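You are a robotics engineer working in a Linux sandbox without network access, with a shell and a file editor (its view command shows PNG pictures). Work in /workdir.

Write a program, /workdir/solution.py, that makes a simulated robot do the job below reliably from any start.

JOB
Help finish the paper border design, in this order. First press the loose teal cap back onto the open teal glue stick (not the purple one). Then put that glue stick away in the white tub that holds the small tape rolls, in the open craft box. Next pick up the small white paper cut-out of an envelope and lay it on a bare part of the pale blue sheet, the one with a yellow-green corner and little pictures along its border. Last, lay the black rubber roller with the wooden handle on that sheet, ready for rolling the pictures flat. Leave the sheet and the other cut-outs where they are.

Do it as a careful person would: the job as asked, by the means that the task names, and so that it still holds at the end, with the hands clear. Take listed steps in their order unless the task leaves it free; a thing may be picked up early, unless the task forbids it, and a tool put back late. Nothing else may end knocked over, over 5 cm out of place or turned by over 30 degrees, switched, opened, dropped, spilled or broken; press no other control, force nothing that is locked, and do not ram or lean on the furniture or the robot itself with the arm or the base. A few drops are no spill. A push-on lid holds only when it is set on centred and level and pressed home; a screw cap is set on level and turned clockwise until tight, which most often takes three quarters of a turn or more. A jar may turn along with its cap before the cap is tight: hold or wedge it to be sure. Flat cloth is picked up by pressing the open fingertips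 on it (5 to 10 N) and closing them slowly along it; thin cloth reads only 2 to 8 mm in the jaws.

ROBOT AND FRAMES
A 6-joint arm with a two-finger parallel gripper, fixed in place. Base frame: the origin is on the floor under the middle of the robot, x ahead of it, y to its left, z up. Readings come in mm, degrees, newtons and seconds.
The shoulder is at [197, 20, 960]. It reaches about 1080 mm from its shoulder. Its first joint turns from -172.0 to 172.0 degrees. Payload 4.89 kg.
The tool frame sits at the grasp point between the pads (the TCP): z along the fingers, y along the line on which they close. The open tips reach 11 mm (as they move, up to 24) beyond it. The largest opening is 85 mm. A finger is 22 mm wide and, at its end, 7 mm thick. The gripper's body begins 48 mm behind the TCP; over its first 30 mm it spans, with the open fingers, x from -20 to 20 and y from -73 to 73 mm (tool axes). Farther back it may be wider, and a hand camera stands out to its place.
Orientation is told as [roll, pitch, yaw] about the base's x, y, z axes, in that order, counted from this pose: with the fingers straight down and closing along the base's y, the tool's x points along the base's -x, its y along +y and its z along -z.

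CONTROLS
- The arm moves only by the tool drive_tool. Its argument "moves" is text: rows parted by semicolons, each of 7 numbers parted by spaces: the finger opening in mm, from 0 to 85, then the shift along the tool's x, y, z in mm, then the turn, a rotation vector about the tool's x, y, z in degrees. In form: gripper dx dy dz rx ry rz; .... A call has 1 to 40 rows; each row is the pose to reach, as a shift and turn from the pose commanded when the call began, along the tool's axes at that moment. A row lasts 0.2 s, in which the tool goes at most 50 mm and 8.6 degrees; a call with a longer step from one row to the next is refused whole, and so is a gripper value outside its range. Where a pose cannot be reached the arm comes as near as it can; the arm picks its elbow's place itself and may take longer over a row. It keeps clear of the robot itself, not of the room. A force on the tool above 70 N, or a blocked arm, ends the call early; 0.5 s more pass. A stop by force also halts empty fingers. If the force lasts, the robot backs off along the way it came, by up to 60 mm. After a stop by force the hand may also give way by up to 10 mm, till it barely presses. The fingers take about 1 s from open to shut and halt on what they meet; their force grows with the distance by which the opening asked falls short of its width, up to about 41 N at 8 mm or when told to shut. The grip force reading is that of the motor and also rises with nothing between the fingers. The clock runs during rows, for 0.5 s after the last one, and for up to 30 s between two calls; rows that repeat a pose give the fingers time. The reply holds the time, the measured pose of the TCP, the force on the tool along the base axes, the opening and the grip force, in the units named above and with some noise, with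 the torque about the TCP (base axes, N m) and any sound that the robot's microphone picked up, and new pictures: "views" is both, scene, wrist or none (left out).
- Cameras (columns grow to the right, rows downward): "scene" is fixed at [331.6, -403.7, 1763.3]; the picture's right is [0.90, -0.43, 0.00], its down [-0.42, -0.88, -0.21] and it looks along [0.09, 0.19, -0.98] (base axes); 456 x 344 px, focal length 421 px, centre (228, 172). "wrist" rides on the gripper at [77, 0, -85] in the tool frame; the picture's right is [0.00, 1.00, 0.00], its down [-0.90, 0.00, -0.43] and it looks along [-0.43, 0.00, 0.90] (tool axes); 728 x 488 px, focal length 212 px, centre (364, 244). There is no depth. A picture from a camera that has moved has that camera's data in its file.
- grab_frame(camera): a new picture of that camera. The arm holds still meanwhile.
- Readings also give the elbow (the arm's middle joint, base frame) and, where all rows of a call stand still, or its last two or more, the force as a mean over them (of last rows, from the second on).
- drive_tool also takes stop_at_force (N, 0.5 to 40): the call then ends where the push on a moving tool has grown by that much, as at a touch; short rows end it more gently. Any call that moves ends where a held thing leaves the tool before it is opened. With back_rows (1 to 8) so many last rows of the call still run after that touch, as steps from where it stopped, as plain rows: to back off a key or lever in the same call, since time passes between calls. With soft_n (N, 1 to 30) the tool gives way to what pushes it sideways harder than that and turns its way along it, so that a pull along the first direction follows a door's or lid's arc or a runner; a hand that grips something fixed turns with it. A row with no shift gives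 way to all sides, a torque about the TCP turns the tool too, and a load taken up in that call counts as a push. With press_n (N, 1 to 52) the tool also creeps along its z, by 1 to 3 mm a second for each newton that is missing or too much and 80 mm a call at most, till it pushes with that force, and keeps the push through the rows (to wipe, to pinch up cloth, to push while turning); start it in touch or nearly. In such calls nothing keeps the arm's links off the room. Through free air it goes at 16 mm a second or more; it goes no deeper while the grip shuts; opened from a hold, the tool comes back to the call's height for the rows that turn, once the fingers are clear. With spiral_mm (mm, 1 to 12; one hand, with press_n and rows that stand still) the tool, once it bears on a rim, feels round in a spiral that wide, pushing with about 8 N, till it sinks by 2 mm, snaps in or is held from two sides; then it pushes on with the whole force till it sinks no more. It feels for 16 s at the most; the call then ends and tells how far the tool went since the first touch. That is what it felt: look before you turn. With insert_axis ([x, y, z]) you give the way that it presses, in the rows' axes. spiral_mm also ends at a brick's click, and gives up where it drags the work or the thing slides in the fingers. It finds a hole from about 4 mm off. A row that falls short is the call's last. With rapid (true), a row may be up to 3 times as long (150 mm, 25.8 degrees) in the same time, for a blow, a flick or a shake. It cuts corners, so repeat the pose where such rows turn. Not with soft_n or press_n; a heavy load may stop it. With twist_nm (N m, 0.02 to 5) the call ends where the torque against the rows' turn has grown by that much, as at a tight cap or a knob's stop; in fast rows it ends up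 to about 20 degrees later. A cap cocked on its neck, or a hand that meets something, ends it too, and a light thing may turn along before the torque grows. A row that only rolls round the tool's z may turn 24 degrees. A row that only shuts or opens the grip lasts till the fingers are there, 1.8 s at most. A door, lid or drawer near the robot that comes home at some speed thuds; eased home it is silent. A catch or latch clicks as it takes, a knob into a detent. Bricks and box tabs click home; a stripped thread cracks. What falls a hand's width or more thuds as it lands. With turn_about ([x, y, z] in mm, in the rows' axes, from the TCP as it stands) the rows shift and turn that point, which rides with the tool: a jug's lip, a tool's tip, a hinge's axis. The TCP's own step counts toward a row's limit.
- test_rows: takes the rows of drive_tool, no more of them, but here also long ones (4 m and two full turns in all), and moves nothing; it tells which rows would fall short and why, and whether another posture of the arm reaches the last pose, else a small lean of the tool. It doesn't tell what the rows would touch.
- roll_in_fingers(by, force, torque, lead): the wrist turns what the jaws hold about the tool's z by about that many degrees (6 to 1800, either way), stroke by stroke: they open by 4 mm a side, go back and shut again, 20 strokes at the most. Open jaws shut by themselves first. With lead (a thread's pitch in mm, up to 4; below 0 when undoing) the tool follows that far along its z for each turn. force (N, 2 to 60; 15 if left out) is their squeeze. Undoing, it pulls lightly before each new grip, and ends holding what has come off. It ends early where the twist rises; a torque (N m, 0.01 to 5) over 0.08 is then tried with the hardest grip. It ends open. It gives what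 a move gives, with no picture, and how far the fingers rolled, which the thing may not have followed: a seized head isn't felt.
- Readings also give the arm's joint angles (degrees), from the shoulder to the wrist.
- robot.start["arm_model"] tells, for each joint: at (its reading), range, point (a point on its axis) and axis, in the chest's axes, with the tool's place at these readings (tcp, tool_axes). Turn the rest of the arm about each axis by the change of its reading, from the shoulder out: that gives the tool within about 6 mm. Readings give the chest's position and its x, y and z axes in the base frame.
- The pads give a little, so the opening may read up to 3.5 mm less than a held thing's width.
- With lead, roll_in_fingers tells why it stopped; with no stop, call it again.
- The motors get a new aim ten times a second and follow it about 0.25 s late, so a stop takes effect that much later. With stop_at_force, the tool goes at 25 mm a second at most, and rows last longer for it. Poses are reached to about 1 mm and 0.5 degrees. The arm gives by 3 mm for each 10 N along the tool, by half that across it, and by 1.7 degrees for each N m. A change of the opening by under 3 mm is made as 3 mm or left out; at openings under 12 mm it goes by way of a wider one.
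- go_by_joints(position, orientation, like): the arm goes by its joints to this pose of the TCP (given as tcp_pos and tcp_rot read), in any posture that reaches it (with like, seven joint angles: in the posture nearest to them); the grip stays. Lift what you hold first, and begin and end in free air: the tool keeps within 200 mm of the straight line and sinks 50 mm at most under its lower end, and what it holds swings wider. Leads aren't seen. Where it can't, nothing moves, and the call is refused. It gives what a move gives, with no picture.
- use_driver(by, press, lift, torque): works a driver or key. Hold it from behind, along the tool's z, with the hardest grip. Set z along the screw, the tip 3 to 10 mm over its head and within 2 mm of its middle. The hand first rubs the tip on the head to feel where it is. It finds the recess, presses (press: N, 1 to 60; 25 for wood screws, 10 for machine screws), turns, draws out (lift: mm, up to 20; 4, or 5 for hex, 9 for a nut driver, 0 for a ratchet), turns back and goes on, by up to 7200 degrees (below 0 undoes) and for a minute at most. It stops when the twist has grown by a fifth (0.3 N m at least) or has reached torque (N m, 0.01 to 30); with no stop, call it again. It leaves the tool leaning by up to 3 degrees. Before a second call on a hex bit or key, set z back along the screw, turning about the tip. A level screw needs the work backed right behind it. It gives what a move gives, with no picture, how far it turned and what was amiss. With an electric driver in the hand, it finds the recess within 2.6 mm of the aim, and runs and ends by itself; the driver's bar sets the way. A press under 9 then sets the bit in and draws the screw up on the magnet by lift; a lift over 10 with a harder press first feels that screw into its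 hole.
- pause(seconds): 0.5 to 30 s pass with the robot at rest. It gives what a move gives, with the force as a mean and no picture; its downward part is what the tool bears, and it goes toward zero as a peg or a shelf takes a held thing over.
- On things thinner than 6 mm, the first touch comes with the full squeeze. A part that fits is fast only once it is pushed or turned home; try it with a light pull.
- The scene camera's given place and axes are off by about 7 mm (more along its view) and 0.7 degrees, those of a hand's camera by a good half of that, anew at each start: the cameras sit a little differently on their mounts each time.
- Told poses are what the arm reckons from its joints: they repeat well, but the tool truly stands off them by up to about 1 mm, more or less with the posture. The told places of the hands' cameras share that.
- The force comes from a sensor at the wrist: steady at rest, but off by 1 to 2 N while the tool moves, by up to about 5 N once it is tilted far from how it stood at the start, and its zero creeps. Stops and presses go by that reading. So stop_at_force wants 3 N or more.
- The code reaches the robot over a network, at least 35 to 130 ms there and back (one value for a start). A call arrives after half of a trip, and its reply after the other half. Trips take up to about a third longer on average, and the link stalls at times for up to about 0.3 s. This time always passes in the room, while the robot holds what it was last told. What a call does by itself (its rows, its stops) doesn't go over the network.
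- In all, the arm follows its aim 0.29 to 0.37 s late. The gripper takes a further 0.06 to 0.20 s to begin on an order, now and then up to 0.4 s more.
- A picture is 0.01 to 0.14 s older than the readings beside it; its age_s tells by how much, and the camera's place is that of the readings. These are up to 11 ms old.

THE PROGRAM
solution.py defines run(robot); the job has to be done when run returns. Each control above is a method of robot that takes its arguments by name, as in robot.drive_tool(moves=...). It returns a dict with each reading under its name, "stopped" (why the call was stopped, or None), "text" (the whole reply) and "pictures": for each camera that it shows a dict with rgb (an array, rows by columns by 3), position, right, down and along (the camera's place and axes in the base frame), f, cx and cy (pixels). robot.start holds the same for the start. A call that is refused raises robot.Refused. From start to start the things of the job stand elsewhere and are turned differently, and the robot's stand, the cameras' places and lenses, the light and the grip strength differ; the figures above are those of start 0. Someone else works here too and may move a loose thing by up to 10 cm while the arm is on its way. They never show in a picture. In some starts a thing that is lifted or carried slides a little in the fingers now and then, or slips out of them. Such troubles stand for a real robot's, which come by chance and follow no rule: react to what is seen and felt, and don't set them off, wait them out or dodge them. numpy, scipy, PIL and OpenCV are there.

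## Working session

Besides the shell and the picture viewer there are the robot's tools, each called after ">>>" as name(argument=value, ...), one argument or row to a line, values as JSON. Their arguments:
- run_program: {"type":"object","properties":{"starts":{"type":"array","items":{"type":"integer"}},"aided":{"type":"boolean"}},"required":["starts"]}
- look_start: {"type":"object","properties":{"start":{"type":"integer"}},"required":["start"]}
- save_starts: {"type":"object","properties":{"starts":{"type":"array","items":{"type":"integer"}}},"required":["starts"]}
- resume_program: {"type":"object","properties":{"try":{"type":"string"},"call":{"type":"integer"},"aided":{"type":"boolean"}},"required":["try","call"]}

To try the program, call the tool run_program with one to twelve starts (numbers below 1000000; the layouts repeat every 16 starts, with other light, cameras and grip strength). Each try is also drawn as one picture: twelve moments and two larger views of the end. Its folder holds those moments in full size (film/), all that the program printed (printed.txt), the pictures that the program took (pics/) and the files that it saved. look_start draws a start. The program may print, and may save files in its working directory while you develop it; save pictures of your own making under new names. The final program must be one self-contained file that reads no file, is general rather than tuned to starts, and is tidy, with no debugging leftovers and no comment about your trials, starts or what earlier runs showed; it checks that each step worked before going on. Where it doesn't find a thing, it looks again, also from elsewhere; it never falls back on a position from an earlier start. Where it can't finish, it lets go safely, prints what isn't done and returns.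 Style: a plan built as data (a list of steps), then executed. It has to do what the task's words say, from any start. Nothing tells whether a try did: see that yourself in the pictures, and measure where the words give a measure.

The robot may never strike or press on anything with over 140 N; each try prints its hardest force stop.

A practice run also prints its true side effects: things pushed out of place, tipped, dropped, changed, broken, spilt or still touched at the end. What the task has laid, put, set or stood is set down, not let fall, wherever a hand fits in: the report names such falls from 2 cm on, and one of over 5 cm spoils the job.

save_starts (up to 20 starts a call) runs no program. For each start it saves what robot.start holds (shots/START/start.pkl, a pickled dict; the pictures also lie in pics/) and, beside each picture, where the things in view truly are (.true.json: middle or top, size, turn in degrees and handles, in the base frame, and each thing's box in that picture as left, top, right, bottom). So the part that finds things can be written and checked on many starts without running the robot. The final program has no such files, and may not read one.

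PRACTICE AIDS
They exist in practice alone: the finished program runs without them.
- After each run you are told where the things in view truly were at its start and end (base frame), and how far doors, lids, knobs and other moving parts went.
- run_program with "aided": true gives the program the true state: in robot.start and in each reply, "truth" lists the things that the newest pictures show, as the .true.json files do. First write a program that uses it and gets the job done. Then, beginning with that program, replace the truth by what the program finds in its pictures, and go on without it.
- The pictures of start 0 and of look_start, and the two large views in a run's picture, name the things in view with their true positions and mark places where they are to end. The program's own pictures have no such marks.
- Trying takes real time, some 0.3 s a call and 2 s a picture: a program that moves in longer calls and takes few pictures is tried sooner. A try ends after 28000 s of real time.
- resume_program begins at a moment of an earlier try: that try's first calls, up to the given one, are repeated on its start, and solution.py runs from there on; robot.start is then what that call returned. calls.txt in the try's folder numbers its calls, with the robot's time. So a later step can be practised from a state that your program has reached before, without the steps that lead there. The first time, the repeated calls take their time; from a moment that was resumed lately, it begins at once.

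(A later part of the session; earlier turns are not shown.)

>>> run_program(
  starts=[300,301,302,303,304,305,306,307],
)

```text
start 300: the program ran to its end; ended at 289 s after 89 calls; force stops 0; side effects: none; picture: runs/037_start300/film.png
truly, at the start (base frame, mm): glue stick middle [435.0, -405.0, 796.0], turned -90.0 degrees; tape tub middle [433.0, -147.0, 777.0], turned -86.0 degrees; envelope cut-out middle [665.0, -354.0, 750.0], its own corners [[652.0, -327.0, 750.0], [645.0, -378.0, 751.0], [678.0, -383.0, 751.0], [685.0, -331.0, 750.0]], 100% lying open; border sheet middle [513.0, 56.0, 750.0], its own corners [[396.0, 188.0, 750.0], [414.0, -91.0, 750.0], [630.0, -76.0, 750.0], [612.0, 202.0, 750.0]], 100% lying open; rubber roller middle [447.0, -705.0, 762.0], turned 32.0 degrees; glue stick cap middle [412.0, -455.0, 832.0], turned -90.0 degrees; glue stick middle [412.0, -455.0, 796.0], turned -90.0 degrees; glue stick paste middle [435.0, -405.0, 797.0], slid to -0.0 (shut 0.0, open 48.0); roller drum middle [503.0, -669.0, 766.0], turned to 2.9 degrees (shut 0.0, open 360.0); cap cut-out middle [541.0, -456.0, 750.0], its own corners [[532.0, -439.0, 750.0], [534.0, -479.0, 751.0], [554.0, -452.0, 750.0], [548.0, -441.0, 750.0]], 100% lying open; clock cut-out middle [599.0, -477.0, 750.0], its own corners [[588.0, -460.0, 750.0], [581.0, -481.0, 751.0], [609.0, -492.0, 751.0], [615.0, -467.0, 750.0]], 100% lying open; shoe cut-out middle [585.0, -421.0, 750.0], its own corners [[570.0, -408.0, 750.0], [587.0, -445.0, 751.0], [597.0, -411.0, 750.0], [589.0, -399.0, 750.0]], 100% lying open; box lid middle [498.0, -278.0, 769.0], turned to 188.0 degrees (shut 0.0, open 188.0)
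truly, at the end (base frame, mm): glue stick middle [430.0, -146.0, 785.0], turned 4.0 degrees; tape tub middle [434.0, -147.0, 777.0], turned -86.0 degrees; envelope cut-out middle [545.0, 98.0, 751.0], its own corners [[569.0, 80.0, 750.0], [551.0, 129.0, 752.0], [519.0, 117.0, 752.0], [538.0, 68.0, 750.0]], 100% lying open; border sheet middle [513.0, 56.0, 750.0], its own corners [[396.0, 188.0, 750.0], [414.0, -91.0, 750.0], [630.0, -76.0, 750.0], [612.0, 202.0, 750.0]], 100% lying open; rubber roller middle [483.0, 75.0, 763.0], turned -80.0 degrees; desk cut-out middle [505.0, 190.0, 751.0], its own corners [[469.0, 192.0, 750.0], [476.0, 184.0, 751.0], [530.0, 187.0, 751.0], [539.0, 197.0, 750.0]], 100% lying open; tulip vase cut-out middle [411.0, 126.0, 751.0], its own corners [[402.0, 148.0, 751.0], [404.0, 107.0, 750.0], [421.0, 110.0, 752.0], [416.0, 148.0, 750.0]], 100% lying open; laptop cut-out middle [423.0, 178.0, 751.0], its own corners [[399.0, 188.0, 750.0], [399.0, 163.0, 751.0], [455.0, 178.0, 750.0], [451.0, 192.0, 750.0]], 100% lying open; jacket cut-out middle [415.0, 75.0, 751.0], its own corners [[405.0, 93.0, 751.0], [409.0, 59.0, 750.0], [427.0, 70.0, 750.0], [430.0, 89.0, 752.0]], 100% lying open; roller drum middle [494.0, 9.0, 766.0], turned to 4.2 degrees (shut 0.0, open 360.0); book cut-out middle [414.0, 36.0, 751.0], its own corners [[406.0, 43.0, 751.0], [413.0, 25.0, 750.0], [423.0, 33.0, 750.0], [417.0, 49.0, 751.0]], 100% lying open; backpack cut-out middle [578.0, 187.0, 751.0], its own corners [[547.0, 198.0, 750.0], [566.0, 171.0, 751.0], [601.0, 175.0, 751.0], [606.0, 202.0, 751.0]], 100% lying open; paint marker cap middle [664.0, -15.0, 864.0], turned -56.0 degrees; whiteboard marker cap middle [680.0, -9.0, 871.0], turned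 -152.0 degrees; coffee cup cut-out middle [422.0, -7.0, 751.0], its own corners [[411.0, 0.0, 751.0], [416.0, -14.0, 751.0], [429.0, -15.0, 751.0], [431.0, -1.0, 751.0]], 100% lying open; permanent marker cap middle [680.0, -27.0, 877.0], turned -90.0 degrees
truly, parts that move: glue stick paste slides from 0 (shut) to 48 (open) mm: -0 at the start, -0 to -0 on the way, 0 at the end; roller drum turns from 0 (shut) to 360 (open) degrees: 2.9 at the start, 2.9 to 4.2 on the way, 4.2 at the end; box lid turns from 0 (shut) to 188 (open) degrees: 188 at the start, 188 to 188 on the way, 188 at the end; glue stick wheel turns from 0 (shut) to 2880 (open) degrees: -0 at the start, -0 to -0 on the way, -0 at the end; glue stick wheel turns from 0 (shut) to 2880 (open) degrees: -0 at the start, -0 to -0 on the way, -0 at the end; glue stick wheel turns from 0 (shut) to 2880 (open) degrees: -0 at the start, -0 to -0 on the way, 0 at the end; box latch turns from 0 (shut) to 128 (open) degrees: 128 at the start, 128 to 128 on the way, 128 at the end; binder clip jaw turns from 0 (shut) to 35 (open) degrees: -0 at the start, -0 to -0 on the way, -0 at the end
Done: look over the table.
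Done: press the cap onto the teal glue stick.
Done: put the glue stick in the tape tub.
Done: lay the envelope on the sheet.
Done: lay the roller on the sheet.

start 301: the program ran to its end; ended at 282 s after 90 calls; force stops 0; side effects: none; picture: runs/037_start301/film.png
truly, at the start (base frame, mm): glue stick middle [535.0, -355.0, 796.0], turned -90.0 degrees; tape tub middle [533.0, -97.0, 777.0], turned -86.0 degrees; envelope cut-out middle [765.0, -304.0, 750.0], its own corners [[752.0, -277.0, 750.0], [745.0, -328.0, 751.0], [778.0, -333.0, 751.0], [785.0, -281.0, 750.0]], 100% lying open; border sheet middle [613.0, 106.0, 750.0], its own corners [[496.0, 238.0, 750.0], [514.0, -41.0, 750.0], [730.0, -26.0, 750.0], [712.0, 252.0, 750.0]], 100% lying open; rubber roller middle [583.0, -497.0, 762.0], turned -2.0 degrees; box lid middle [598.0, -228.0, 769.0], turned to 188.0 degrees (shut 0.0, open 188.0); button tub middle [601.0, -93.0, 777.0], turned -86.0 degrees; eraser middle [612.0, -115.0, 763.0], turned -82.0 degrees; compartment box middle [588.0, -93.0, 770.0], turned -86.0 degrees; paper tape roll middle [525.0, -107.0, 765.0], turned -90.0 degrees; button middle [589.0, -57.0, 762.0], turned -150.0 degrees; binder clip jaw middle [638.0, -73.0, 760.0], turned to -0.0 degrees (shut 0.0, open 35.0); paper tape roll middle [541.0, -59.0, 765.0], turned -90.0 degrees; box latch middle [583.0, -14.0, 779.0], turned to 128.0 degrees (shut 0.0, open 128.0); button middle [581.0, -43.0, 765.0], turned 160.0 degrees; highlighter cap middle [764.0, 15.0, 848.0], turned 59.0 degrees
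truly, at the end (base frame, mm): glue stick middle [529.0, -96.0, 785.0], turned 3.0 degrees; tape tub middle [534.0, -97.0, 777.0], turned -86.0 degrees; envelope cut-out middle [645.0, 150.0, 751.0], its own corners [[670.0, 133.0, 750.0], [650.0, 181.0, 752.0], [619.0, 168.0, 752.0], [639.0, 120.0, 750.0]], 100% lying open; border sheet middle [613.0, 106.0, 750.0], its own corners [[496.0, 238.0, 750.0], [514.0, -41.0, 750.0], [730.0, -26.0, 750.0], [712.0, 252.0, 750.0]], 100% lying open; rubber roller middle [583.0, 123.0, 763.0], turned -80.0 degrees; tulip vase cut-out middle [511.0, 176.0, 751.0], its own corners [[502.0, 198.0, 751.0], [504.0, 157.0, 750.0], [521.0, 160.0, 752.0], [516.0, 198.0, 750.0]], 100% lying open; desk cut-out middle [605.0, 240.0, 751.0], its own corners [[569.0, 242.0, 750.0], [576.0, 234.0, 751.0], [630.0, 237.0, 751.0], [639.0, 247.0, 750.0]], 100% lying open; laptop cut-out middle [523.0, 228.0, 751.0], its own corners [[499.0, 238.0, 750.0], [500.0, 213.0, 751.0], [555.0, 228.0, 750.0], [551.0, 242.0, 750.0]], 100% lying open; jacket cut-out middle [516.0, 125.0, 751.0], its own corners [[505.0, 143.0, 751.0], [509.0, 109.0, 750.0], [527.0, 120.0, 750.0], [530.0, 139.0, 752.0]], 100% lying open; roller drum middle [594.0, 57.0, 766.0], turned to 3.3 degrees (shut 0.0, open 360.0); book cut-out middle [514.0, 86.0, 751.0], its own corners [[506.0, 93.0, 751.0], [513.0, 75.0, 750.0], [523.0, 83.0, 750.0], [518.0, 99.0, 751.0]], 100% lying open; backpack cut-out middle [678.0, 237.0, 751.0], its own corners [[647.0, 248.0, 750.0], [666.0, 221.0, 751.0], [701.0, 225.0, 751.0], [706.0, 252.0, 751.0]], 100% lying open; paint marker cap middle [764.0, 35.0, 864.0], turned -56.0 degrees; whiteboard marker cap middle [780.0, 41.0, 871.0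], turned -152.0 degrees; coffee cup cut-out middle [522.0, 43.0, 751.0], its own corners [[511.0, 50.0, 751.0], [516.0, 36.0, 751.0], [529.0, 35.0, 751.0], [531.0, 49.0, 751.0]], 100% lying open; box latch middle [583.0, -14.0, 779.0], turned to 128.0 degrees (shut 0.0, open 128.0)
truly, parts that move: box lid turns from 0 (shut) to 188 (open) degrees: 188 at the start, 188 to 188 on the way, 188 at the end; binder clip jaw turns from 0 (shut) to 35 (open) degrees: -0 at the start, -0 to -0 on the way, -0 at the end; box latch turns from 0 (shut) to 128 (open) degrees: 128 at the start, 128 to 128 on the way, 128 at the end; glue stick paste slides from 0 (shut) to 48 (open) mm: -0 at the start, -0 to -0 on the way, 0 at the end; roller drum turns from 0 (shut) to 360 (open) degrees: 2.9 at the start, 2.9 to 3.3 on the way, 3.3 at the end; glue stick wheel turns from 0 (shut) to 2880 (open) degrees: -0 at the start, -0 to -0 on the way, -0 at the end; binder clip jaw turns from 0 (shut) to 35 (open) degrees: -0 at the start, -0 to -0 on the way, -0 at the end; binder clip jaw turns from 0 (shut) to 35 (open) degrees: -0 at the start, -0 to -0 on the way, -0 at the end
Done: look over the table.
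Done: press the cap onto the teal glue stick.
Done: put the glue stick in the tape tub.
Done: lay the envelope on the sheet.
Done: lay the roller on the sheet.

start 302: the program ran to its end; ended at 312 s after 99 calls; force stops 0; side effects: none; picture: runs/037_start302/film.png
truly, at the start (base frame, mm): glue stick middle [435.0, -405.0, 796.0], turned -90.0 degrees; tape tub middle [433.0, -147.0, 777.0], turned -86.0 degrees; envelope cut-out middle [665.0, -354.0, 750.0], its own corners [[652.0, -327.0, 750.0], [645.0, -378.0, 751.0], [678.0, -383.0, 751.0], [685.0, -331.0, 750.0]], 100% lying open; border sheet middle [513.0, 56.0, 750.0], its own corners [[396.0, 188.0, 750.0], [414.0, -91.0, 750.0], [630.0, -76.0, 750.0], [612.0, 202.0, 750.0]], 100% lying open; rubber roller middle [469.0, -796.0, 762.0], turned 157.0 degrees; glue stick cap middle [412.0, -455.0, 832.0], turned -90.0 degrees; glue stick middle [412.0, -455.0, 796.0], turned -90.0 degrees; glue stick paste middle [435.0, -405.0, 797.0], slid to -0.0 (shut 0.0, open 48.0); box lid middle [498.0, -278.0, 769.0], turned to 188.0 degrees (shut 0.0, open 188.0); cap cut-out middle [541.0, -456.0, 750.0], its own corners [[532.0, -439.0, 750.0], [534.0, -479.0, 751.0], [554.0, -452.0, 750.0], [548.0, -441.0, 750.0]], 100% lying open; shoe cut-out middle [585.0, -421.0, 750.0], its own corners [[570.0, -408.0, 750.0], [587.0, -445.0, 751.0], [597.0, -411.0, 750.0], [589.0, -399.0, 750.0]], 100% lying open; clock cut-out middle [599.0, -477.0, 750.0], its own corners [[588.0, -460.0, 750.0], [581.0, -481.0, 751.0], [609.0, -492.0, 751.0], [615.0, -467.0, 750.0]], 100% lying open; paper tape roll middle [425.0, -157.0, 765.0], turned -90.0 degrees
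truly, at the end (base frame, mm): glue stick middle [433.0, -145.0, 785.0], turned 3.0 degrees; tape tub middle [434.0, -147.0, 777.0], turned -86.0 degrees; envelope cut-out middle [542.0, 102.0, 751.0], its own corners [[567.0, 84.0, 750.0], [548.0, 133.0, 752.0], [517.0, 121.0, 752.0], [535.0, 72.0, 750.0]], 100% lying open; border sheet middle [513.0, 56.0, 750.0], its own corners [[396.0, 188.0, 750.0], [415.0, -91.0, 750.0], [630.0, -76.0, 750.0], [612.0, 202.0, 750.0]], 100% lying open; rubber roller middle [478.0, 77.0, 763.0], turned -80.0 degrees; laptop cut-out middle [423.0, 178.0, 751.0], its own corners [[399.0, 188.0, 750.0], [399.0, 163.0, 751.0], [455.0, 178.0, 750.0], [451.0, 192.0, 750.0]], 100% lying open; tulip vase cut-out middle [411.0, 126.0, 751.0], its own corners [[402.0, 148.0, 751.0], [404.0, 107.0, 750.0], [421.0, 110.0, 752.0], [416.0, 148.0, 750.0]], 100% lying open; desk cut-out middle [505.0, 190.0, 751.0], its own corners [[469.0, 193.0, 750.0], [476.0, 184.0, 751.0], [530.0, 187.0, 751.0], [539.0, 197.0, 750.0]], 100% lying open; jacket cut-out middle [415.0, 76.0, 751.0], its own corners [[405.0, 93.0, 751.0], [409.0, 59.0, 750.0], [427.0, 70.0, 750.0], [430.0, 89.0, 752.0]], 100% lying open; roller drum middle [490.0, 11.0, 766.0], turned to 65.7 degrees (shut 0.0, open 360.0); book cut-out middle [414.0, 36.0, 751.0], its own corners [[406.0, 43.0, 751.0], [413.0, 25.0, 750.0], [423.0, 33.0, 750.0], [417.0, 49.0, 751.0]], 100% lying open; backpack cut-out middle [578.0, 187.0, 751.0], its own corners [[547.0, 198.0, 750.0], [566.0, 171.0, 751.0], [601.0, 175.0, 751.0], [606.0, 202.0, 751.0]], 100% lying open; paint marker cap middle [664.0, -15.0, 864.0], turned -56.0 degrees; coffee cup cut-out middle [422.0, -6.0, 751.0], its own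 corners [[411.0, 0.0, 751.0], [416.0, -14.0, 751.0], [429.0, -15.0, 751.0], [431.0, -1.0, 751.0]], 100% lying open; whiteboard marker cap middle [680.0, -9.0, 871.0], turned -152.0 degrees; box latch middle [483.0, -63.0, 779.0], turned to 128.0 degrees (shut 0.0, open 128.0)
truly, parts that move: glue stick paste slides from 0 (shut) to 48 (open) mm: -0 at the start, -0 to -0 on the way, 0 at the end; box lid turns from 0 (shut) to 188 (open) degrees: 188 at the start, 188 to 188 on the way, 188 at the end; roller drum turns from 0 (shut) to 360 (open) degrees: 2.9 at the start, 2.9 to 65.7 on the way, 65.7 at the end; glue stick wheel turns from 0 (shut) to 2880 (open) degrees: -0 at the start, -0 to -0 on the way, -0 at the end; glue stick wheel turns from 0 (shut) to 2880 (open) degrees: -0 at the start, -0 to -0 on the way, -0 at the end; glue stick wheel turns from 0 (shut) to 2880 (open) degrees: -0 at the start, -0 to -0 on the way, 0 at the end; box latch turns from 0 (shut) to 128 (open) degrees: 128 at the start, 128 to 128 on the way, 128 at the end; binder clip jaw turns from 0 (shut) to 35 (open) degrees: -0 at the start, -0 to -0 on the way, -0 at the end
Done: look over the table.
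Done: press the cap onto the teal glue stick.
Done: put the glue stick in the tape tub.
Done: lay the envelope on the sheet.
Trouble: a move ended early: stopped in row 7: the held thing left the tool; the commanded pose is now the measured one.
Trouble: the roller is not in the fingers.
Done: lay the roller on the sheet.

start 303: the program ran to its end; ended at 404 s after 134 calls; force stops 0; side effects: none; picture: runs/037_start303/film.png
truly, at the start (base frame, mm): glue stick middle [435.0, -405.0, 796.0], turned -90.0 degrees; tape tub middle [433.0, -147.0, 777.0], turned -86.0 degrees; envelope cut-out middle [665.0, -354.0, 750.0], its own corners [[652.0, -327.0, 750.0], [645.0, -378.0, 751.0], [678.0, -383.0, 751.0], [685.0, -331.0, 750.0]], 100% lying open; border sheet middle [513.0, 56.0, 750.0], its own corners [[396.0, 188.0, 750.0], [414.0, -91.0, 750.0], [630.0, -76.0, 750.0], [612.0, 202.0, 750.0]], 100% lying open; rubber roller middle [438.0, -599.0, 762.0], turned 165.0 degrees; glue stick cap middle [412.0, -455.0, 832.0], turned -90.0 degrees; roller drum middle [374.0, -582.0, 766.0], turned to 2.9 degrees (shut 0.0, open 360.0); glue stick middle [412.0, -455.0, 796.0], turned -90.0 degrees; glue stick paste middle [435.0, -405.0, 797.0], slid to -0.0 (shut 0.0, open 48.0); glue stick wheel middle [435.0, -405.0, 756.0], turned to -0.0 degrees (shut 0.0, open 2880.0)
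truly, at the end (base frame, mm): glue stick middle [434.0, -146.0, 785.0], turned 3.0 degrees; tape tub middle [433.0, -147.0, 777.0], turned -86.0 degrees; envelope cut-out middle [546.0, 101.0, 751.0], its own corners [[570.0, 83.0, 751.0], [551.0, 131.0, 754.0], [520.0, 120.0, 754.0], [539.0, 71.0, 751.0]], 100% lying open; border sheet middle [513.0, 56.0, 750.0], its own corners [[396.0, 188.0, 750.0], [414.0, -91.0, 750.0], [630.0, -76.0, 750.0], [612.0, 202.0, 750.0]], 100% lying open; rubber roller middle [481.0, 75.0, 763.0], turned -80.0 degrees; tulip vase cut-out middle [411.0, 126.0, 751.0], its own corners [[402.0, 148.0, 751.0], [404.0, 107.0, 750.0], [421.0, 110.0, 752.0], [416.0, 148.0, 750.0]], 100% lying open; laptop cut-out middle [423.0, 178.0, 751.0], its own corners [[399.0, 188.0, 750.0], [399.0, 163.0, 751.0], [455.0, 178.0, 750.0], [451.0, 192.0, 750.0]], 100% lying open; desk cut-out middle [505.0, 190.0, 751.0], its own corners [[469.0, 193.0, 750.0], [476.0, 184.0, 751.0], [530.0, 187.0, 751.0], [539.0, 197.0, 750.0]], 100% lying open; jacket cut-out middle [415.0, 76.0, 751.0], its own corners [[405.0, 93.0, 751.0], [409.0, 59.0, 750.0], [427.0, 70.0, 750.0], [430.0, 89.0, 752.0]], 100% lying open; roller drum middle [493.0, 9.0, 766.0], turned to 9.8 degrees (shut 0.0, open 360.0); book cut-out middle [414.0, 36.0, 751.0], its own corners [[406.0, 43.0, 751.0], [413.0, 25.0, 750.0], [423.0, 33.0, 750.0], [417.0, 49.0, 751.0]], 100% lying open; backpack cut-out middle [578.0, 187.0, 751.0], its own corners [[547.0, 198.0, 750.0], [566.0, 171.0, 751.0], [601.0, 175.0, 751.0], [606.0, 202.0, 751.0]], 100% lying open; paint marker cap middle [664.0, -15.0, 864.0], turned -56.0 degrees; coffee cup cut-out middle [422.0, -6.0, 751.0], its own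 corners [[411.0, 0.0, 751.0], [416.0, -14.0, 751.0], [429.0, -15.0, 751.0], [431.0, -1.0, 751.0]], 100% lying open; whiteboard marker cap middle [680.0, -9.0, 871.0], turned -152.0 degrees; permanent marker cap middle [680.0, -26.0, 877.0], turned -90.0 degrees
truly, parts that move: roller drum turns from 0 (shut) to 360 (open) degrees: 2.9 at the start, 2.9 to 9.8 on the way, 9.8 at the end; glue stick paste slides from 0 (shut) to 48 (open) mm: -0 at the start, -0 to -0 on the way, 0 at the end; glue stick wheel turns from 0 (shut) to 2880 (open) degrees: -0 at the start, -0 to -0 on the way, -0 at the end; box lid turns from 0 (shut) to 188 (open) degrees: 188 at the start, 188 to 188 on the way, 188 at the end; glue stick wheel turns from 0 (shut) to 2880 (open) degrees: -0 at the start, -0 to -0 on the way, -0 at the end; glue stick wheel turns from 0 (shut) to 2880 (open) degrees: -0 at the start, -0 to -0 on the way, -0 at the end; glue stick wheel turns from 0 (shut) to 2880 (open) degrees: -0 at the start, -0 to -0 on the way, 0 at the end; box latch turns from 0 (shut) to 128 (open) degrees: 128 at the start, 128 to 128 on the way, 128 at the end
Done: look over the table.
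Trouble: a move ended early: stopped in row 19: the held thing left the tool; the commanded pose is now the measured one.
Trouble: the cap is not in the fingers.
Done: press the cap onto the teal glue stick.
Done: put the glue stick in the tape tub.
Done: lay the envelope on the sheet.
Done: lay the roller on the sheet.

start 304: the program ran to its end; ended at 283 s after 89 calls; force stops 0; side effects: none; picture: runs/037_start304/film.png
truly, at the start (base frame, mm): glue stick middle [485.0, -355.0, 796.0], turned -90.0 degrees; tape tub middle [483.0, -97.0, 777.0], turned -86.0 degrees; envelope cut-out middle [715.0, -304.0, 750.0], its own corners [[702.0, -277.0, 750.0], [695.0, -328.0, 751.0], [728.0, -333.0, 751.0], [735.0, -281.0, 750.0]], 100% lying open; border sheet middle [563.0, 106.0, 750.0], its own corners [[446.0, 238.0, 750.0], [464.0, -41.0, 750.0], [680.0, -26.0, 750.0], [662.0, 252.0, 750.0]], 100% lying open; rubber roller middle [485.0, -561.0, 762.0], turned -152.0 degrees; paint marker cap middle [714.0, 35.0, 864.0], turned -56.0 degrees; whiteboard marker cap middle [730.0, 41.0, 871.0], turned -152.0 degrees; permanent marker cap middle [730.0, 23.0, 877.0], turned -90.0 degrees; felt pen cap middle [758.0, 51.0, 886.0], turned 139.0 degrees; felt pen cap middle [769.0, 33.0, 894.0], turned 89.0 degrees; highlighter cap middle [714.0, 15.0, 848.0], turned 59.0 degrees; felt pen cap middle [769.0, 15.0, 888.0], turned 39.0 degrees; gel pen cap middle [758.0, -3.0, 882.0], turned -8.0 degrees; pencil middle [726.0, -11.0, 840.0], turned -100.0 degrees; paint marker middle [714.0, 35.0, 815.0], turned -56.0 degrees; whiteboard marker middle [730.0, 41.0, 818.0], turned -152.0 degrees
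truly, at the end (base frame, mm): glue stick middle [486.0, -96.0, 785.0], turned 3.0 degrees; tape tub middle [483.0, -97.0, 777.0], turned -86.0 degrees; envelope cut-out middle [588.0, 155.0, 751.0], its own corners [[613.0, 138.0, 750.0], [593.0, 186.0, 752.0], [562.0, 173.0, 752.0], [582.0, 125.0, 750.0]], 100% lying open; border sheet middle [563.0, 105.0, 750.0], its own corners [[446.0, 238.0, 750.0], [464.0, -41.0, 750.0], [680.0, -27.0, 750.0], [662.0, 252.0, 750.0]], 100% lying open; rubber roller middle [528.0, 125.0, 763.0], turned -70.0 degrees; tulip vase cut-out middle [461.0, 176.0, 751.0], its own corners [[452.0, 197.0, 751.0], [454.0, 157.0, 750.0], [471.0, 160.0, 752.0], [466.0, 198.0, 750.0]], 100% lying open; laptop cut-out middle [473.0, 228.0, 751.0], its own corners [[449.0, 238.0, 750.0], [449.0, 213.0, 751.0], [505.0, 227.0, 750.0], [501.0, 241.0, 750.0]], 100% lying open; desk cut-out middle [555.0, 240.0, 751.0], its own corners [[519.0, 242.0, 750.0], [526.0, 234.0, 751.0], [580.0, 237.0, 751.0], [589.0, 247.0, 750.0]], 100% lying open; jacket cut-out middle [465.0, 125.0, 751.0], its own corners [[455.0, 143.0, 751.0], [459.0, 108.0, 750.0], [477.0, 120.0, 750.0], [480.0, 139.0, 752.0]], 100% lying open; roller drum middle [551.0, 62.0, 766.0], turned to 3.0 degrees (shut 0.0, open 360.0); book cut-out middle [464.0, 86.0, 751.0], its own corners [[456.0, 93.0, 751.0], [463.0, 75.0, 750.0], [473.0, 83.0, 750.0], [467.0, 99.0, 751.0]], 100% lying open; backpack cut-out middle [628.0, 237.0, 751.0], its own corners [[597.0, 248.0, 750.0], [616.0, 221.0, 751.0], [651.0, 225.0, 751.0], [656.0, 252.0, 751.0]], 100% lying open; coffee cup cut-out middle [472.0, 43.0, 751.0], its own corners [[461.0, 50.0, 751.0], [466.0, 36.0, 751.0], [479.0,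 35.0, 751.0], [481.0, 49.0, 751.0]], 100% lying open; paint marker cap middle [714.0, 35.0, 864.0], turned -56.0 degrees; box latch middle [533.0, -14.0, 779.0], turned to 128.0 degrees (shut 0.0, open 128.0); whiteboard marker cap middle [730.0, 41.0, 871.0], turned -152.0 degrees
truly, parts that move: box lid turns from 0 (shut) to 188 (open) degrees: 188 at the start, 188 to 188 on the way, 188 at the end; roller drum turns from 0 (shut) to 360 (open) degrees: 2.9 at the start, 2.9 to 3.1 on the way, 3 at the end; glue stick paste slides from 0 (shut) to 48 (open) mm: -0 at the start, -0 to -0 on the way, 0 at the end; glue stick wheel turns from 0 (shut) to 2880 (open) degrees: -0 at the start, -0 to -0 on the way, -0 at the end; glue stick wheel turns from 0 (shut) to 2880 (open) degrees: -0 at the start, -0 to -0 on the way, -0 at the end; glue stick wheel turns from 0 (shut) to 2880 (open) degrees: -0 at the start, -0 to -0 on the way, 0 at the end; box latch turns from 0 (shut) to 128 (open) degrees: 128 at the start, 128 to 128 on the way, 128 at the end; binder clip jaw turns from 0 (shut) to 35 (open) degrees: -0 at the start, -0 to -0 on the way, -0 at the end
Done: look over the table.
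Done: press the cap onto the teal glue stick.
Done: put the glue stick in the tape tub.
Done: lay the envelope on the sheet.
Done: lay the roller on the sheet.

start 305: the program ran to its end; ended at 355 s after 115 calls; force stops 0; side effects: none; picture: runs/037_start305/film.png
truly, at the start (base frame, mm): glue stick middle [435.0, -405.0, 796.0], turned -90.0 degrees; tape tub middle [433.0, -147.0, 777.0], turned -86.0 degrees; envelope cut-out middle [665.0, -354.0, 750.0], its own corners [[652.0, -327.0, 750.0], [645.0, -378.0, 751.0], [678.0, -383.0, 751.0], [685.0, -331.0, 750.0]], 100% lying open; border sheet middle [513.0, 56.0, 750.0], its own corners [[396.0, 188.0, 750.0], [414.0, -91.0, 750.0], [630.0, -76.0, 750.0], [612.0, 202.0, 750.0]], 100% lying open; rubber roller middle [422.0, -564.0, 762.0], turned 111.0 degrees; glue stick cap middle [412.0, -455.0, 832.0], turned -90.0 degrees; glue stick middle [412.0, -455.0, 796.0], turned -90.0 degrees; glue stick paste middle [435.0, -405.0, 797.0], slid to -0.0 (shut 0.0, open 48.0); roller drum middle [399.0, -502.0, 766.0], turned to 2.9 degrees (shut 0.0, open 360.0)
truly, at the end (base frame, mm): glue stick middle [433.0, -146.0, 785.0], turned 3.0 degrees; tape tub middle [434.0, -147.0, 777.0], turned -86.0 degrees; envelope cut-out middle [544.0, 102.0, 751.0], its own corners [[572.0, 89.0, 750.0], [545.0, 134.0, 752.0], [516.0, 116.0, 752.0], [543.0, 72.0, 750.0]], 100% lying open; border sheet middle [513.0, 56.0, 750.0], its own corners [[396.0, 188.0, 750.0], [414.0, -91.0, 750.0], [630.0, -77.0, 750.0], [612.0, 202.0, 750.0]], 100% lying open; rubber roller middle [481.0, 76.0, 763.0], turned -80.0 degrees; laptop cut-out middle [424.0, 178.0, 751.0], its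 own corners [[399.0, 188.0, 750.0], [400.0, 163.0, 751.0], [455.0, 177.0, 750.0], [451.0, 191.0, 750.0]], 100% lying open; desk cut-out middle [505.0, 190.0, 751.0], its own corners [[469.0, 192.0, 750.0], [476.0, 184.0, 751.0], [531.0, 187.0, 751.0], [539.0, 197.0, 750.0]], 100% lying open; tulip vase cut-out middle [411.0, 126.0, 751.0], its own corners [[402.0, 148.0, 751.0], [404.0, 107.0, 750.0], [421.0, 110.0, 752.0], [416.0, 148.0, 750.0]], 100% lying open; jacket cut-out middle [416.0, 75.0, 751.0], its own corners [[405.0, 93.0, 751.0], [409.0, 59.0, 750.0], [427.0, 70.0, 750.0], [430.0, 89.0, 752.0]], 100% lying open; roller drum middle [493.0, 10.0, 766.0], turned to 268.0 degrees (shut 0.0, open 360.0); book cut-out middle [414.0, 36.0, 751.0], its own corners [[406.0, 43.0, 751.0], [413.0, 25.0, 750.0], [423.0, 33.0, 750.0], [417.0, 49.0, 751.0]], 100% lying open; backpack cut-out middle [578.0, 187.0, 751.0], its own corners [[547.0, 198.0, 750.0], [566.0, 171.0, 751.0], [602.0, 175.0, 751.0], [606.0, 202.0, 751.0]], 100% lying open; paint marker cap middle [664.0, -15.0, 864.0], turned -56.0 degrees; coffee cup cut-out middle [422.0, -7.0, 751.0], its own corners [[411.0, 0.0, 751.0], [416.0, -14.0, 751.0], [429.0, -15.0, 751.0], [431.0, -1.0, 751.0]], 100% lying open; whiteboard marker cap middle [680.0, -9.0, 871.0], turned -152.0 degrees; permanent marker cap middle [680.0, -27.0, 877.0], turned -90.0 degrees
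truly, parts that move: glue stick paste slides from 0 (shut) to 48 (open) mm: -0 at the start, -0 to -0 on the way, 0 at the end; roller drum turns from 0 (shut) to 360 (open) degrees: 2.9 at the start, 2.9 to 268.5 on the way, 268 at the end; glue stick wheel turns from 0 (shut) to 2880 (open) degrees: -0 at the start, -0 to -0 on the way, -0 at the end; box lid turns from 0 (shut) to 188 (open) degrees: 188 at the start, 188 to 188 on the way, 188 at the end; glue stick wheel turns from 0 (shut) to 2880 (open) degrees: -0 at the start, -0 to -0 on the way, -0 at the end; glue stick wheel turns from 0 (shut) to 2880 (open) degrees: -0 at the start, -0 to -0 on the way, -0 at the end; box latch turns from 0 (shut) to 128 (open) degrees: 128 at the start, 128 to 128 on the way, 128 at the end; binder clip jaw turns from 0 (shut) to 35 (open) degrees: -0 at the start, -0 to -0 on the way, -0 at the end
Done: look over the table.
Done: press the cap onto the teal glue stick.
Done: put the glue stick in the tape tub.
Done: lay the envelope on the sheet.
Trouble: a move ended early: stopped in row 6: the held thing left the tool; the commanded pose is now the measured one.
Trouble: the roller is not in the fingers.
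Trouble: a move ended early: stopped in row 13: the held thing left the tool; the commanded pose is now the measured one.
Trouble: the roller is not in the fingers.
Trouble: a move ended early: stopped in row 16: the held thing left the tool; the commanded pose is now the measured one.
Trouble: the roller is not in the fingers.
Done: lay the roller on the sheet.

start 306: the program ran to its end; ended at 302 s after 94 calls; force stops 0; side effects: none; picture: runs/037_start306/film.png
truly, at the start (base frame, mm): glue stick middle [535.0, -455.0, 796.0], turned -90.0 degrees; tape tub middle [533.0, -197.0, 777.0], turned -86.0 degrees; envelope cut-out middle [765.0, -404.0, 750.0], its own corners [[752.0, -377.0, 750.0], [745.0, -428.0, 751.0], [778.0, -433.0, 751.0], [785.0, -381.0, 750.0]], 100% lying open; border sheet middle [613.0, 6.0, 750.0], its own corners [[496.0, 138.0, 750.0], [514.0, -141.0, 750.0], [730.0, -126.0, 750.0], [712.0, 152.0, 750.0]], 100% lying open; rubber roller middle [660.0, -792.0, 762.0], turned 130.0 degrees; glue stick cap middle [512.0, -505.0, 832.0], turned -90.0 degrees; glue stick middle [512.0, -505.0, 796.0], turned -90.0 degrees; glue stick paste middle [535.0, -455.0, 797.0], slid to -0.0 (shut 0.0, open 48.0); glue stick wheel middle [512.0, -505.0, 756.0], turned to -0.0 degrees (shut 0.0, open 2880.0); glue stick wheel middle [535.0, -455.0, 756.0], turned to -0.0 degrees (shut 0.0, open 2880.0); box lid middle [598.0, -328.0, 769.0], turned to 188.0 degrees (shut 0.0, open 188.0)
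truly, at the end (base frame, mm): glue stick middle [531.0, -196.0, 785.0], turned 4.0 degrees; tape tub middle [533.0, -197.0, 777.0], turned -86.0 degrees; envelope cut-out middle [642.0, 55.0, 751.0], its own corners [[665.0, 35.0, 750.0], [651.0, 85.0, 752.0], [619.0, 77.0, 752.0], [633.0, 26.0, 750.0]], 100% lying open; border sheet middle [613.0, 6.0, 750.0], its own corners [[496.0, 138.0, 750.0], [514.0, -141.0, 750.0], [730.0, -126.0, 750.0], [712.0, 152.0, 750.0]], 100% lying open; rubber roller middle [582.0, 20.0, 763.0], turned -80.0 degrees; tulip vase cut-out middle [511.0, 76.0, 751.0], its own corners [[502.0, 98.0, 751.0], [504.0, 57.0, 750.0], [521.0, 60.0, 752.0], [516.0, 98.0, 750.0]], 100% lying open; desk cut-out middle [605.0, 140.0, 751.0], its own corners [[569.0, 143.0, 750.0], [576.0, 134.0, 751.0], [630.0, 137.0, 751.0], [639.0, 147.0, 750.0]], 100% lying open; laptop cut-out middle [523.0, 128.0, 751.0], its own corners [[499.0, 138.0, 750.0], [499.0, 113.0, 751.0], [555.0, 128.0, 750.0], [551.0, 142.0, 750.0]], 100% lying open; jacket cut-out middle [515.0, 26.0, 751.0], its own corners [[505.0, 43.0, 751.0], [509.0, 9.0, 750.0], [527.0, 20.0, 750.0], [530.0, 39.0, 752.0]], 100% lying open; roller drum middle [594.0, -46.0, 766.0], turned to 278.3 degrees (shut 0.0, open 360.0); book cut-out middle [514.0, -14.0, 751.0], its own corners [[506.0, -7.0, 751.0], [513.0, -25.0, 750.0], [523.0, -17.0, 750.0], [517.0, -1.0, 751.0]], 100% lying open; backpack cut-out middle [678.0, 137.0, 751.0], its own corners [[647.0, 148.0, 750.0], [666.0, 121.0, 751.0], [701.0, 125.0, 751.0], [706.0, 152.0, 751.0]], 100% lying open; paint marker cap middle [764.0, -65.0, 864.0], turned -56.0 degrees; whiteboard marker cap middle [780.0, -59.0, 871.0], turned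 -152.0 degrees; coffee cup cut-out middle [522.0, -57.0, 751.0], its own corners [[511.0, -50.0, 751.0], [516.0, -64.0, 751.0], [529.0, -65.0, 751.0], [531.0, -51.0, 751.0]], 100% lying open; permanent marker cap middle [780.0, -76.0, 877.0], turned -90.0 degrees
truly, parts that move: glue stick paste slides from 0 (shut) to 48 (open) mm: -0 at the start, -0 to -0 on the way, 0 at the end; glue stick wheel turns from 0 (shut) to 2880 (open) degrees: -0 at the start, -0 to -0 on the way, -0 at the end; glue stick wheel turns from 0 (shut) to 2880 (open) degrees: -0 at the start, -0 to -0 on the way, 0 at the end; box lid turns from 0 (shut) to 188 (open) degrees: 188 at the start, 188 to 188 on the way, 188 at the end; roller drum turns from 0 (shut) to 360 (open) degrees: 2.9 at the start, 2.9 to 278.3 on the way, 278.3 at the end; binder clip jaw turns from 0 (shut) to 35 (open) degrees: -0 at the start, -0 to -0 on the way, -0 at the end; binder clip jaw turns from 0 (shut) to 35 (open) degrees: -0 at the start, -0 to -0 on the way, -0 at the end; box latch turns from 0 (shut) to 128 (open) degrees: 128 at the start, 128 to 128 on the way, 128 at the end
Done: look over the table.
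Done: press the cap onto the teal glue stick.
Done: put the glue stick in the tape tub.
Done: lay the envelope on the sheet.
Trouble: the roller has been moved.
Done: lay the roller on the sheet.

start 307: the program ran to its end; ended at 426 s after 143 calls; force stops 0; side effects: none; picture: runs/037_start307/film.png
truly, at the start (base frame, mm): glue stick middle [535.0, -355.0, 796.0], turned -90.0 degrees; tape tub middle [533.0, -97.0, 777.0], turned -86.0 degrees; envelope cut-out middle [765.0, -304.0, 750.0], its own corners [[752.0, -277.0, 750.0], [745.0, -328.0, 751.0], [778.0, -333.0, 751.0], [785.0, -281.0, 750.0]], 100% lying open; border sheet middle [613.0, 106.0, 750.0], its own corners [[496.0, 238.0, 750.0], [514.0, -41.0, 750.0], [730.0, -26.0, 750.0], [712.0, 252.0, 750.0]], 100% lying open; rubber roller middle [556.0, -576.0, 762.0], turned -141.0 degrees; tulip vase cut-out middle [511.0, 176.0, 751.0], its own corners [[502.0, 198.0, 751.0], [504.0, 157.0, 750.0], [521.0, 160.0, 752.0], [516.0, 198.0, 750.0]], 100% lying open; laptop cut-out middle [523.0, 228.0, 751.0], its own corners [[499.0, 238.0, 750.0], [499.0, 213.0, 751.0], [555.0, 228.0, 750.0], [551.0, 242.0, 750.0]], 100% lying open; jacket cut-out middle [515.0, 125.0, 751.0], its own corners [[505.0, 143.0, 751.0], [509.0, 109.0, 750.0], [527.0, 120.0, 750.0], [530.0, 139.0, 752.0]], 100% lying open; desk cut-out middle [605.0, 240.0, 751.0], its own corners [[569.0, 242.0, 750.0], [576.0, 234.0, 751.0], [630.0, 237.0, 751.0], [639.0, 247.0, 750.0]], 100% lying open; book cut-out middle [514.0, 86.0, 751.0], its own corners [[506.0, 93.0, 751.0], [513.0, 75.0, 750.0], [523.0, 83.0, 750.0], [517.0, 99.0, 751.0]], 100% lying open; coffee cup cut-out middle [522.0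, 43.0, 751.0], its own corners [[511.0, 50.0, 751.0], [516.0, 36.0, 751.0], [529.0, 35.0, 751.0], [531.0, 49.0, 751.0]], 100% lying open; backpack cut-out middle [678.0, 237.0, 751.0], its own corners [[647.0, 248.0, 750.0], [666.0, 221.0, 751.0], [701.0, 225.0, 751.0], [706.0, 252.0, 751.0]], 100% lying open; paint marker cap middle [764.0, 35.0, 864.0], turned -56.0 degrees; whiteboard marker cap middle [780.0, 41.0, 871.0], turned -152.0 degrees; box latch middle [583.0, -14.0, 779.0], turned to 128.0 degrees (shut 0.0, open 128.0); permanent marker cap middle [780.0, 23.0, 877.0], turned -90.0 degrees
truly, at the end (base frame, mm): glue stick middle [533.0, -95.0, 785.0], turned 4.0 degrees; tape tub middle [533.0, -97.0, 777.0], turned -86.0 degrees; envelope cut-out middle [639.0, 154.0, 751.0], its own corners [[664.0, 136.0, 750.0], [646.0, 185.0, 752.0], [614.0, 174.0, 752.0], [632.0, 124.0, 750.0]], 100% lying open; border sheet middle [613.0, 106.0, 750.0], its own corners [[496.0, 238.0, 750.0], [515.0, -40.0, 750.0], [730.0, -26.0, 750.0], [712.0, 252.0, 750.0]], 100% lying open; rubber roller middle [578.0, 126.0, 763.0], turned -80.0 degrees; tulip vase cut-out middle [511.0, 177.0, 751.0], its own corners [[503.0, 198.0, 751.0], [504.0, 157.0, 750.0], [522.0, 160.0, 752.0], [516.0, 199.0, 750.0]], 100% lying open; laptop cut-out middle [524.0, 228.0, 751.0], its own corners [[499.0, 238.0, 750.0], [500.0, 213.0, 751.0], [556.0, 228.0, 750.0], [551.0, 242.0, 750.0]], 100% lying open; desk cut-out middle [605.0, 241.0, 751.0], its own corners [[569.0, 243.0, 750.0], [576.0, 235.0, 751.0], [631.0, 238.0, 751.0], [639.0, 248.0, 750.0]], 100% lying open; jacket cut-out middle [516.0, 126.0, 751.0], its own corners [[505.0, 143.0, 751.0], [509.0, 109.0, 750.0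], [527.0, 121.0, 750.0], [530.0, 139.0, 752.0]], 100% lying open; roller drum middle [590.0, 60.0, 766.0], turned to 96.9 degrees (shut 0.0, open 360.0); book cut-out middle [514.0, 86.0, 751.0], its own corners [[506.0, 93.0, 751.0], [513.0, 75.0, 750.0], [523.0, 83.0, 750.0], [518.0, 99.0, 751.0]], 100% lying open; backpack cut-out middle [678.0, 237.0, 751.0], its own corners [[647.0, 248.0, 750.0], [666.0, 221.0, 751.0], [702.0, 225.0, 751.0], [706.0, 252.0, 751.0]], 100% lying open; paint marker cap middle [764.0, 35.0, 864.0], turned -56.0 degrees; coffee cup cut-out middle [522.0, 44.0, 751.0], its own corners [[511.0, 50.0, 751.0], [516.0, 37.0, 751.0], [529.0, 35.0, 751.0], [531.0, 49.0, 751.0]], 100% lying open; whiteboard marker cap middle [780.0, 41.0, 871.0], turned -152.0 degrees; box latch middle [583.0, -14.0, 779.0], turned to 128.0 degrees (shut 0.0, open 128.0)
truly, parts that move: box latch turns from 0 (shut) to 128 (open) degrees: 128 at the start, 128 to 128 on the way, 128 at the end; box lid turns from 0 (shut) to 188 (open) degrees: 188 at the start, 188 to 188 on the way, 188 at the end; glue stick paste slides from 0 (shut) to 48 (open) mm: -0 at the start, -0 to -0 on the way, 0 at the end; binder clip jaw turns from 0 (shut) to 35 (open) degrees: -0 at the start, -0 to -0 on the way, -0 at the end; roller drum turns from 0 (shut) to 360 (open) degrees: 2.9 at the start, 2.9 to 97.4 on the way, 96.9 at the end; glue stick wheel turns from 0 (shut) to 2880 (open) degrees: -0 at the start, -0 to -0 on the way, -0 at the end; glue stick wheel turns from 0 (shut) to 2880 (open) degrees: -0 at the start, -0 to -0 on the way, -0 at the end; glue stick wheel turns from 0 (shut) to 2880 (open) degrees: -0 at the start, -0 to -0 on the way, 0 at the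 end
Done: look over the table.
Trouble: a move ended early: stopped in row 11: the held thing left the tool; the commanded pose is now the measured one.
Trouble: the cap is not in the fingers.
Done: press the cap onto the teal glue stick.
Done: put the glue stick in the tape tub.
Done: lay the envelope on the sheet.
Trouble: a move ended early: stopped in row 37: the held thing left the tool; the commanded pose is now the measured one.
Trouble: the roller is not in the fingers.
Done: lay the roller on the sheet.
```

```bash
cd /workdir && sed -n 1,182p src/a_base.py; sed -n 338,460p src/a_base.py
```

```text
"""Cap the teal glue stick, put it in the tape tub, lay the envelope and the roller on the sheet.

Lengths are in mm and angles in degrees, in the robot's base frame.  All places come from the
wrist camera; the constants describe only the robot and the sizes of the things.
"""
import itertools
from collections import namedtuple
from functools import cached_property, lru_cache

import cv2
import numpy as np
from scipy import ndimage
from scipy.optimize import least_squares, minimize
from scipy.sparse import coo_matrix
from scipy.sparse.csgraph import dijkstra
from scipy.spatial.transform import Rotation

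# The robot.
FIRST_AXIS = np.array([60.0, 0.0])
WRIST_OFFSET, WRIST_LINK, HAND_LENGTH = 133.3, 99.7, 242.0
STRETCH = 803.0           # longest usable distance from the shoulder to the first wrist joint
WRIST_RANGE = 165.0
CAMERA = np.array([77.0, 0.0, -85.0])
CAMERA_AXES = Rotation.from_euler('zy', [90.0, -25.5], degrees=True).as_matrix()    # right, down, along
TIP = 24.0                # reach of the fingertips beyond the TCP with the jaws nearly shut
WIDE = 85.0
# Balls (x, y, z, radius) in the tool frame that cover the half-open fingers, and the hand with its camera.
FINGERS = np.array([[0, 29, 10, 14], [0, -29, 10, 14], [0, 47, -20, 14], [0, -47, -20, 14]], float)
HAND = np.array([[0, 50, -60, 25], [0, -50, -60, 25], [0, 0, -100, 42], [*CAMERA, 36]], float)
WHOLE_HAND = np.vstack([FINGERS, HAND])
UP = np.array([0.0, 0.0, 1.0])

# The things.
ROD_RADIUS = 12.7         # of the glue stick and of its cap
CAP_HEIGHT, STICK_HEIGHT, CAPPED_HEIGHT = 28.0, 80.0, 96.0
TUB_LENGTH, TUB_WIDTH, TUB_RIM, TUB_FLOOR = 123.0, 73.0, 50.0, 7.0
ROLL_RADIUS, ROLL_TOP = 21.0, 22.0
ENVELOPE_LENGTH, ENVELOPE_WIDTH = 52.0, 34.0
DRUM_RADIUS, DRUM_LENGTH, FRAME_WIDTH = 16.0, 65.0, 70.0
CROSSBAR, HANDLE_START, HANDLE_END = 29.0, 47.0, 143.0    # distances from the drum's axle
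HANDLE_RADIUS = 10.5


class Trouble(Exception):
    """An action did not give the result that it should have."""


class Snag(Trouble):
    """The fingers found no room beside a thing."""


# ---------------------------------------------------------------- geometry

def heading(angle):
    """Horizontal unit vector at that angle from the x axis."""
    return np.array([np.cos(np.radians(angle)), np.sin(np.radians(angle)), 0.0])


def angle_of(vector):
    return float(np.degrees(np.arctan2(vector[1], vector[0])))


def wrap(angle, period=360.0):
    return (angle + period / 2) % period - period / 2


def at_height(point, z):
    return np.array([point[0], point[1], z], float)


def apart(a, b):
    """Horizontal distance between two points."""
    return float(np.hypot(a[0] - b[0], a[1] - b[1]))


def tool_axes(angles):
    """The tool's axes, as columns, for [roll, pitch, yaw]."""
    return Rotation.from_euler('xyz', angles, degrees=True).as_matrix() * [-1.0, 1.0, -1.0]


def radius_of(points):
    """Horizontal distance from the arm's first axis."""
    return np.linalg.norm(np.asarray(points)[..., :2] - FIRST_AXIS, axis=-1)


def swing(points):
    """Angle of the first joint when the upright tool stands at a point."""
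    x, y = np.moveaxis(np.asarray(points)[..., :2] - FIRST_AXIS, -1, 0)
    return np.degrees(np.arctan2(y, x) - np.arcsin(WRIST_OFFSET / np.maximum(radius_of(points), 200.0)))


def outward(point):
    """Heading from the robot to the point."""
    return angle_of(np.asarray(point[:2]) - FIRST_AXIS)


def circle(centre, radius, axis=UP, count=32):
    """Points of a circle about an axis."""
    first = np.cross(axis, UP if abs(axis[2]) < 0.9 else [1.0, 0.0, 0.0])
    first /= np.linalg.norm(first)
    turn = np.linspace(0, 2 * np.pi, count, endpoint=False)[:, None]
    return centre + radius * (np.cos(turn) * first + np.sin(turn) * np.cross(axis, first))


def cylinder(start, axis, length, radius):
    """Points of both rims of a cylinder."""
    rim = circle(start, radius, axis)
    return np.vstack([rim, rim + length * axis])


def disc(radius):
    size = 2 * int(round(radius)) + 1
    return cv2.getStructuringElement(cv2.MORPH_ELLIPSE, (size, size))


def opened(mask, radius):
    """A mask without the parts into which a disc of that many cells does not fit."""
    return cv2.morphologyEx(np.uint8(mask), cv2.MORPH_OPEN, disc(radius)) > 0


def grown(mask, radius):
    return cv2.dilate(np.uint8(mask), disc(radius)) > 0


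def blur(image, sigma):
    return cv2.GaussianBlur(image.astype(np.float32), (0, 0), sigma)


def ramp(value, low, high):
    return np.clip((value - low) / (high - low), 0.0, 1.0).astype(np.float32)


def peaks(score, spacing, least, count):
    """Cells of the highest local maxima, best first."""
    score = score.astype(np.float32)
    found = []
    while len(found) < count and score.max() > least:
        row, col = np.unravel_index(score.argmax(), score.shape)
        found.append((row, col))
        cv2.circle(score, (int(col), int(row)), int(spacing), float(least), -1)
    return found


class Grid:
    """A horizontal raster; rows run along x and columns along y."""

    def __init__(self, low, high, step):
        self.low, self.step = np.array(low[:2], float), float(step)
        self.shape = tuple(np.ceil((np.array(high[:2]) - self.low) / step).astype(int) + 1)

    @classmethod
    def around(cls, point, half, step):
        return cls(np.array(point[:2]) - half, np.array(point[:2]) + half, step)

    @classmethod
    def under(cls, views, step):
        nadirs = np.array([view.position for view in views])
        return cls(nadirs.min(0) - 300, nadirs.max(0) + 300, step)

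    def points(self, z):
        cells = np.moveaxis(np.indices(self.shape), 0, -1)
        return np.dstack([self.place(cells), np.full(self.shape, z)])

    def place(self, cell):
        return self.low + self.step * np.asarray(cell, float)

    def cell(self, point):
        return (np.asarray(point, float)[..., :2] - self.low) / self.step

    def read(self, layer, points):
        """Values of a layer at points; outside the raster, those of its border."""
        cells = np.moveaxis(np.atleast_2d(self.cell(points)), -1, 0)
        return ndimage.map_coordinates(layer.astype(np.float32), cells, order=1, mode='nearest')


# ---------------------------------------------------------------- pictures

def picture_layer(compute):
    """A property that is kept only for the few views last asked, to spare memory."""
    return property(lru_cache(maxsize=4)(compute))


    return np.where(count > 0, value, missing).astype(np.float32)


# ---------------------------------------------------------------- camera calibration

def texture(view, points, sigma):
    """Contrast-normalised detail of a view on a plane, and where it is valid."""
    plan = view.sample(view.blue, points)
    detail = blur(plan, sigma / 5) - blur(plan, sigma)
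    return detail / (np.sqrt(blur(detail ** 2, 2 * sigma)) + 0.024), view.shows(points, 55.0)


def find_table_height(views):
    """The height of the plane on which the pictures agree best."""
    nadirs = np.array([view.position for view in views])
    grid = Grid(nadirs.min(0) - 150, nadirs.max(0) + 250, 5.0)

    def agreement(z):
        plans = [texture(view, grid.points(z), 4.0) for view in views]
        pairs = [(a[seen_a & seen_b], b[seen_a & seen_b])
                 for (a, seen_a), (b, seen_b) in itertools.combinations(plans, 2)]
        a, b = (np.concatenate(side) for side in zip(*pairs))
        return a @ b / np.sqrt((a @ a) * (b @ b) + 1e3)

    lowest = min(view.tcp[2] for view in views)
    rough = max(np.arange(lowest - 480, lowest - 150, 8.0), key=agreement)
    return max(rough + np.arange(-6.0, 7.0, 2.0), key=agreement)


def match_patches(views, z, step=1.25, half=18, search=8):
    """Pixels (i, j, in view i, in view j) that show the same marks on the plane at height z."""
    nadirs = np.array([view.position for view in views])
    grid = Grid(nadirs.min(0) - 200, nadirs.max(0) + 250, step)
    points, plans = grid.points(z), []
    for view in views:
        detail, seen = texture(view, points, 6.0)
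        room = cv2.erode(seen.astype(np.uint8), np.ones((2 * (half + search) + 1,) * 2), borderValue=0)
        plans.append((detail, room, cv2.cornerMinEigenVal(detail, 11)))
    matches = []
    for i, j in itertools.combinations(range(len(views)), 2):
        (first, room_i, corners_i), (second, room_j, corners_j) = plans[i], plans[j]
        pairs = []
        for row, col in peaks(np.minimum(corners_i, corners_j) * (room_i & room_j), half, 0.002, 25):
            patch, area = (image[row - r:row + r + 1, col - r:col + r + 1]
                           for image, r in ((first, half), (second, half + search)))
            score = cv2.matchTemplate(area, patch, cv2.TM_CCOEFF_NORMED)
            r, c = np.unravel_index(score.argmax(), score.shape)
            if score[r, c] > 0.8 and 0 < min(r, c) and max(r, c) < 2 * search:
                shift = [r + vertex(*score[r - 1:r + 2, c]) - search, c + vertex(*score[r, c - 1:c + 2]) - search]
                pairs.append([at_height(grid.place(np.add((row, col), d)), z) for d in (0.0, shift)])
        if pairs:
            pairs = np.array(pairs)
            matches.append((i, j, views[i].project(pairs[:, 0]), views[j].project(pairs[:, 1])))
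    return matches


def vertex(before, middle, after):
    """Offset of the top of the parabola through three values."""
    return 0.5 * (before - after) / np.minimum(before - 2 * middle + after, -1e-9)


def calibrate(views, mount, z, z_known):
    """Fit the mount, in place, so that marks on the table coincide in all views; give the table's height."""
    # Pictures show only the distance from camera to table, so one of the two heights has to be taken as given.
    spread = np.array([4.0, 4.0, 4.0 if z_known else 0.1, 0.6, 0.6, 0.6, 0.02 if z_known else 50.0])
    prior = np.append(np.zeros(6), z)
    for scale in (1.5, 0.4):
        matches = match_patches(views, z)

        def errors(values):
            mount[:] = values[:6]
            gaps = [(views[i].locate(a, values[6]) - views[j].locate(b, values[6]))[:, :2].ravel()
                    for i, j, a, b in matches]
            gaps = np.concatenate(gaps + [np.zeros(1)]) / scale
            return np.concatenate([np.sign(gaps) * np.sqrt(np.log1p(gaps ** 2)), (values - prior) / spread])

        best = least_squares(errors, np.append(mount, z), x_scale=[1, 1, 1, 0.2, 0.2, 0.2, 1]).x
        mount[:], z = best[:6], best[6]
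    return z
```

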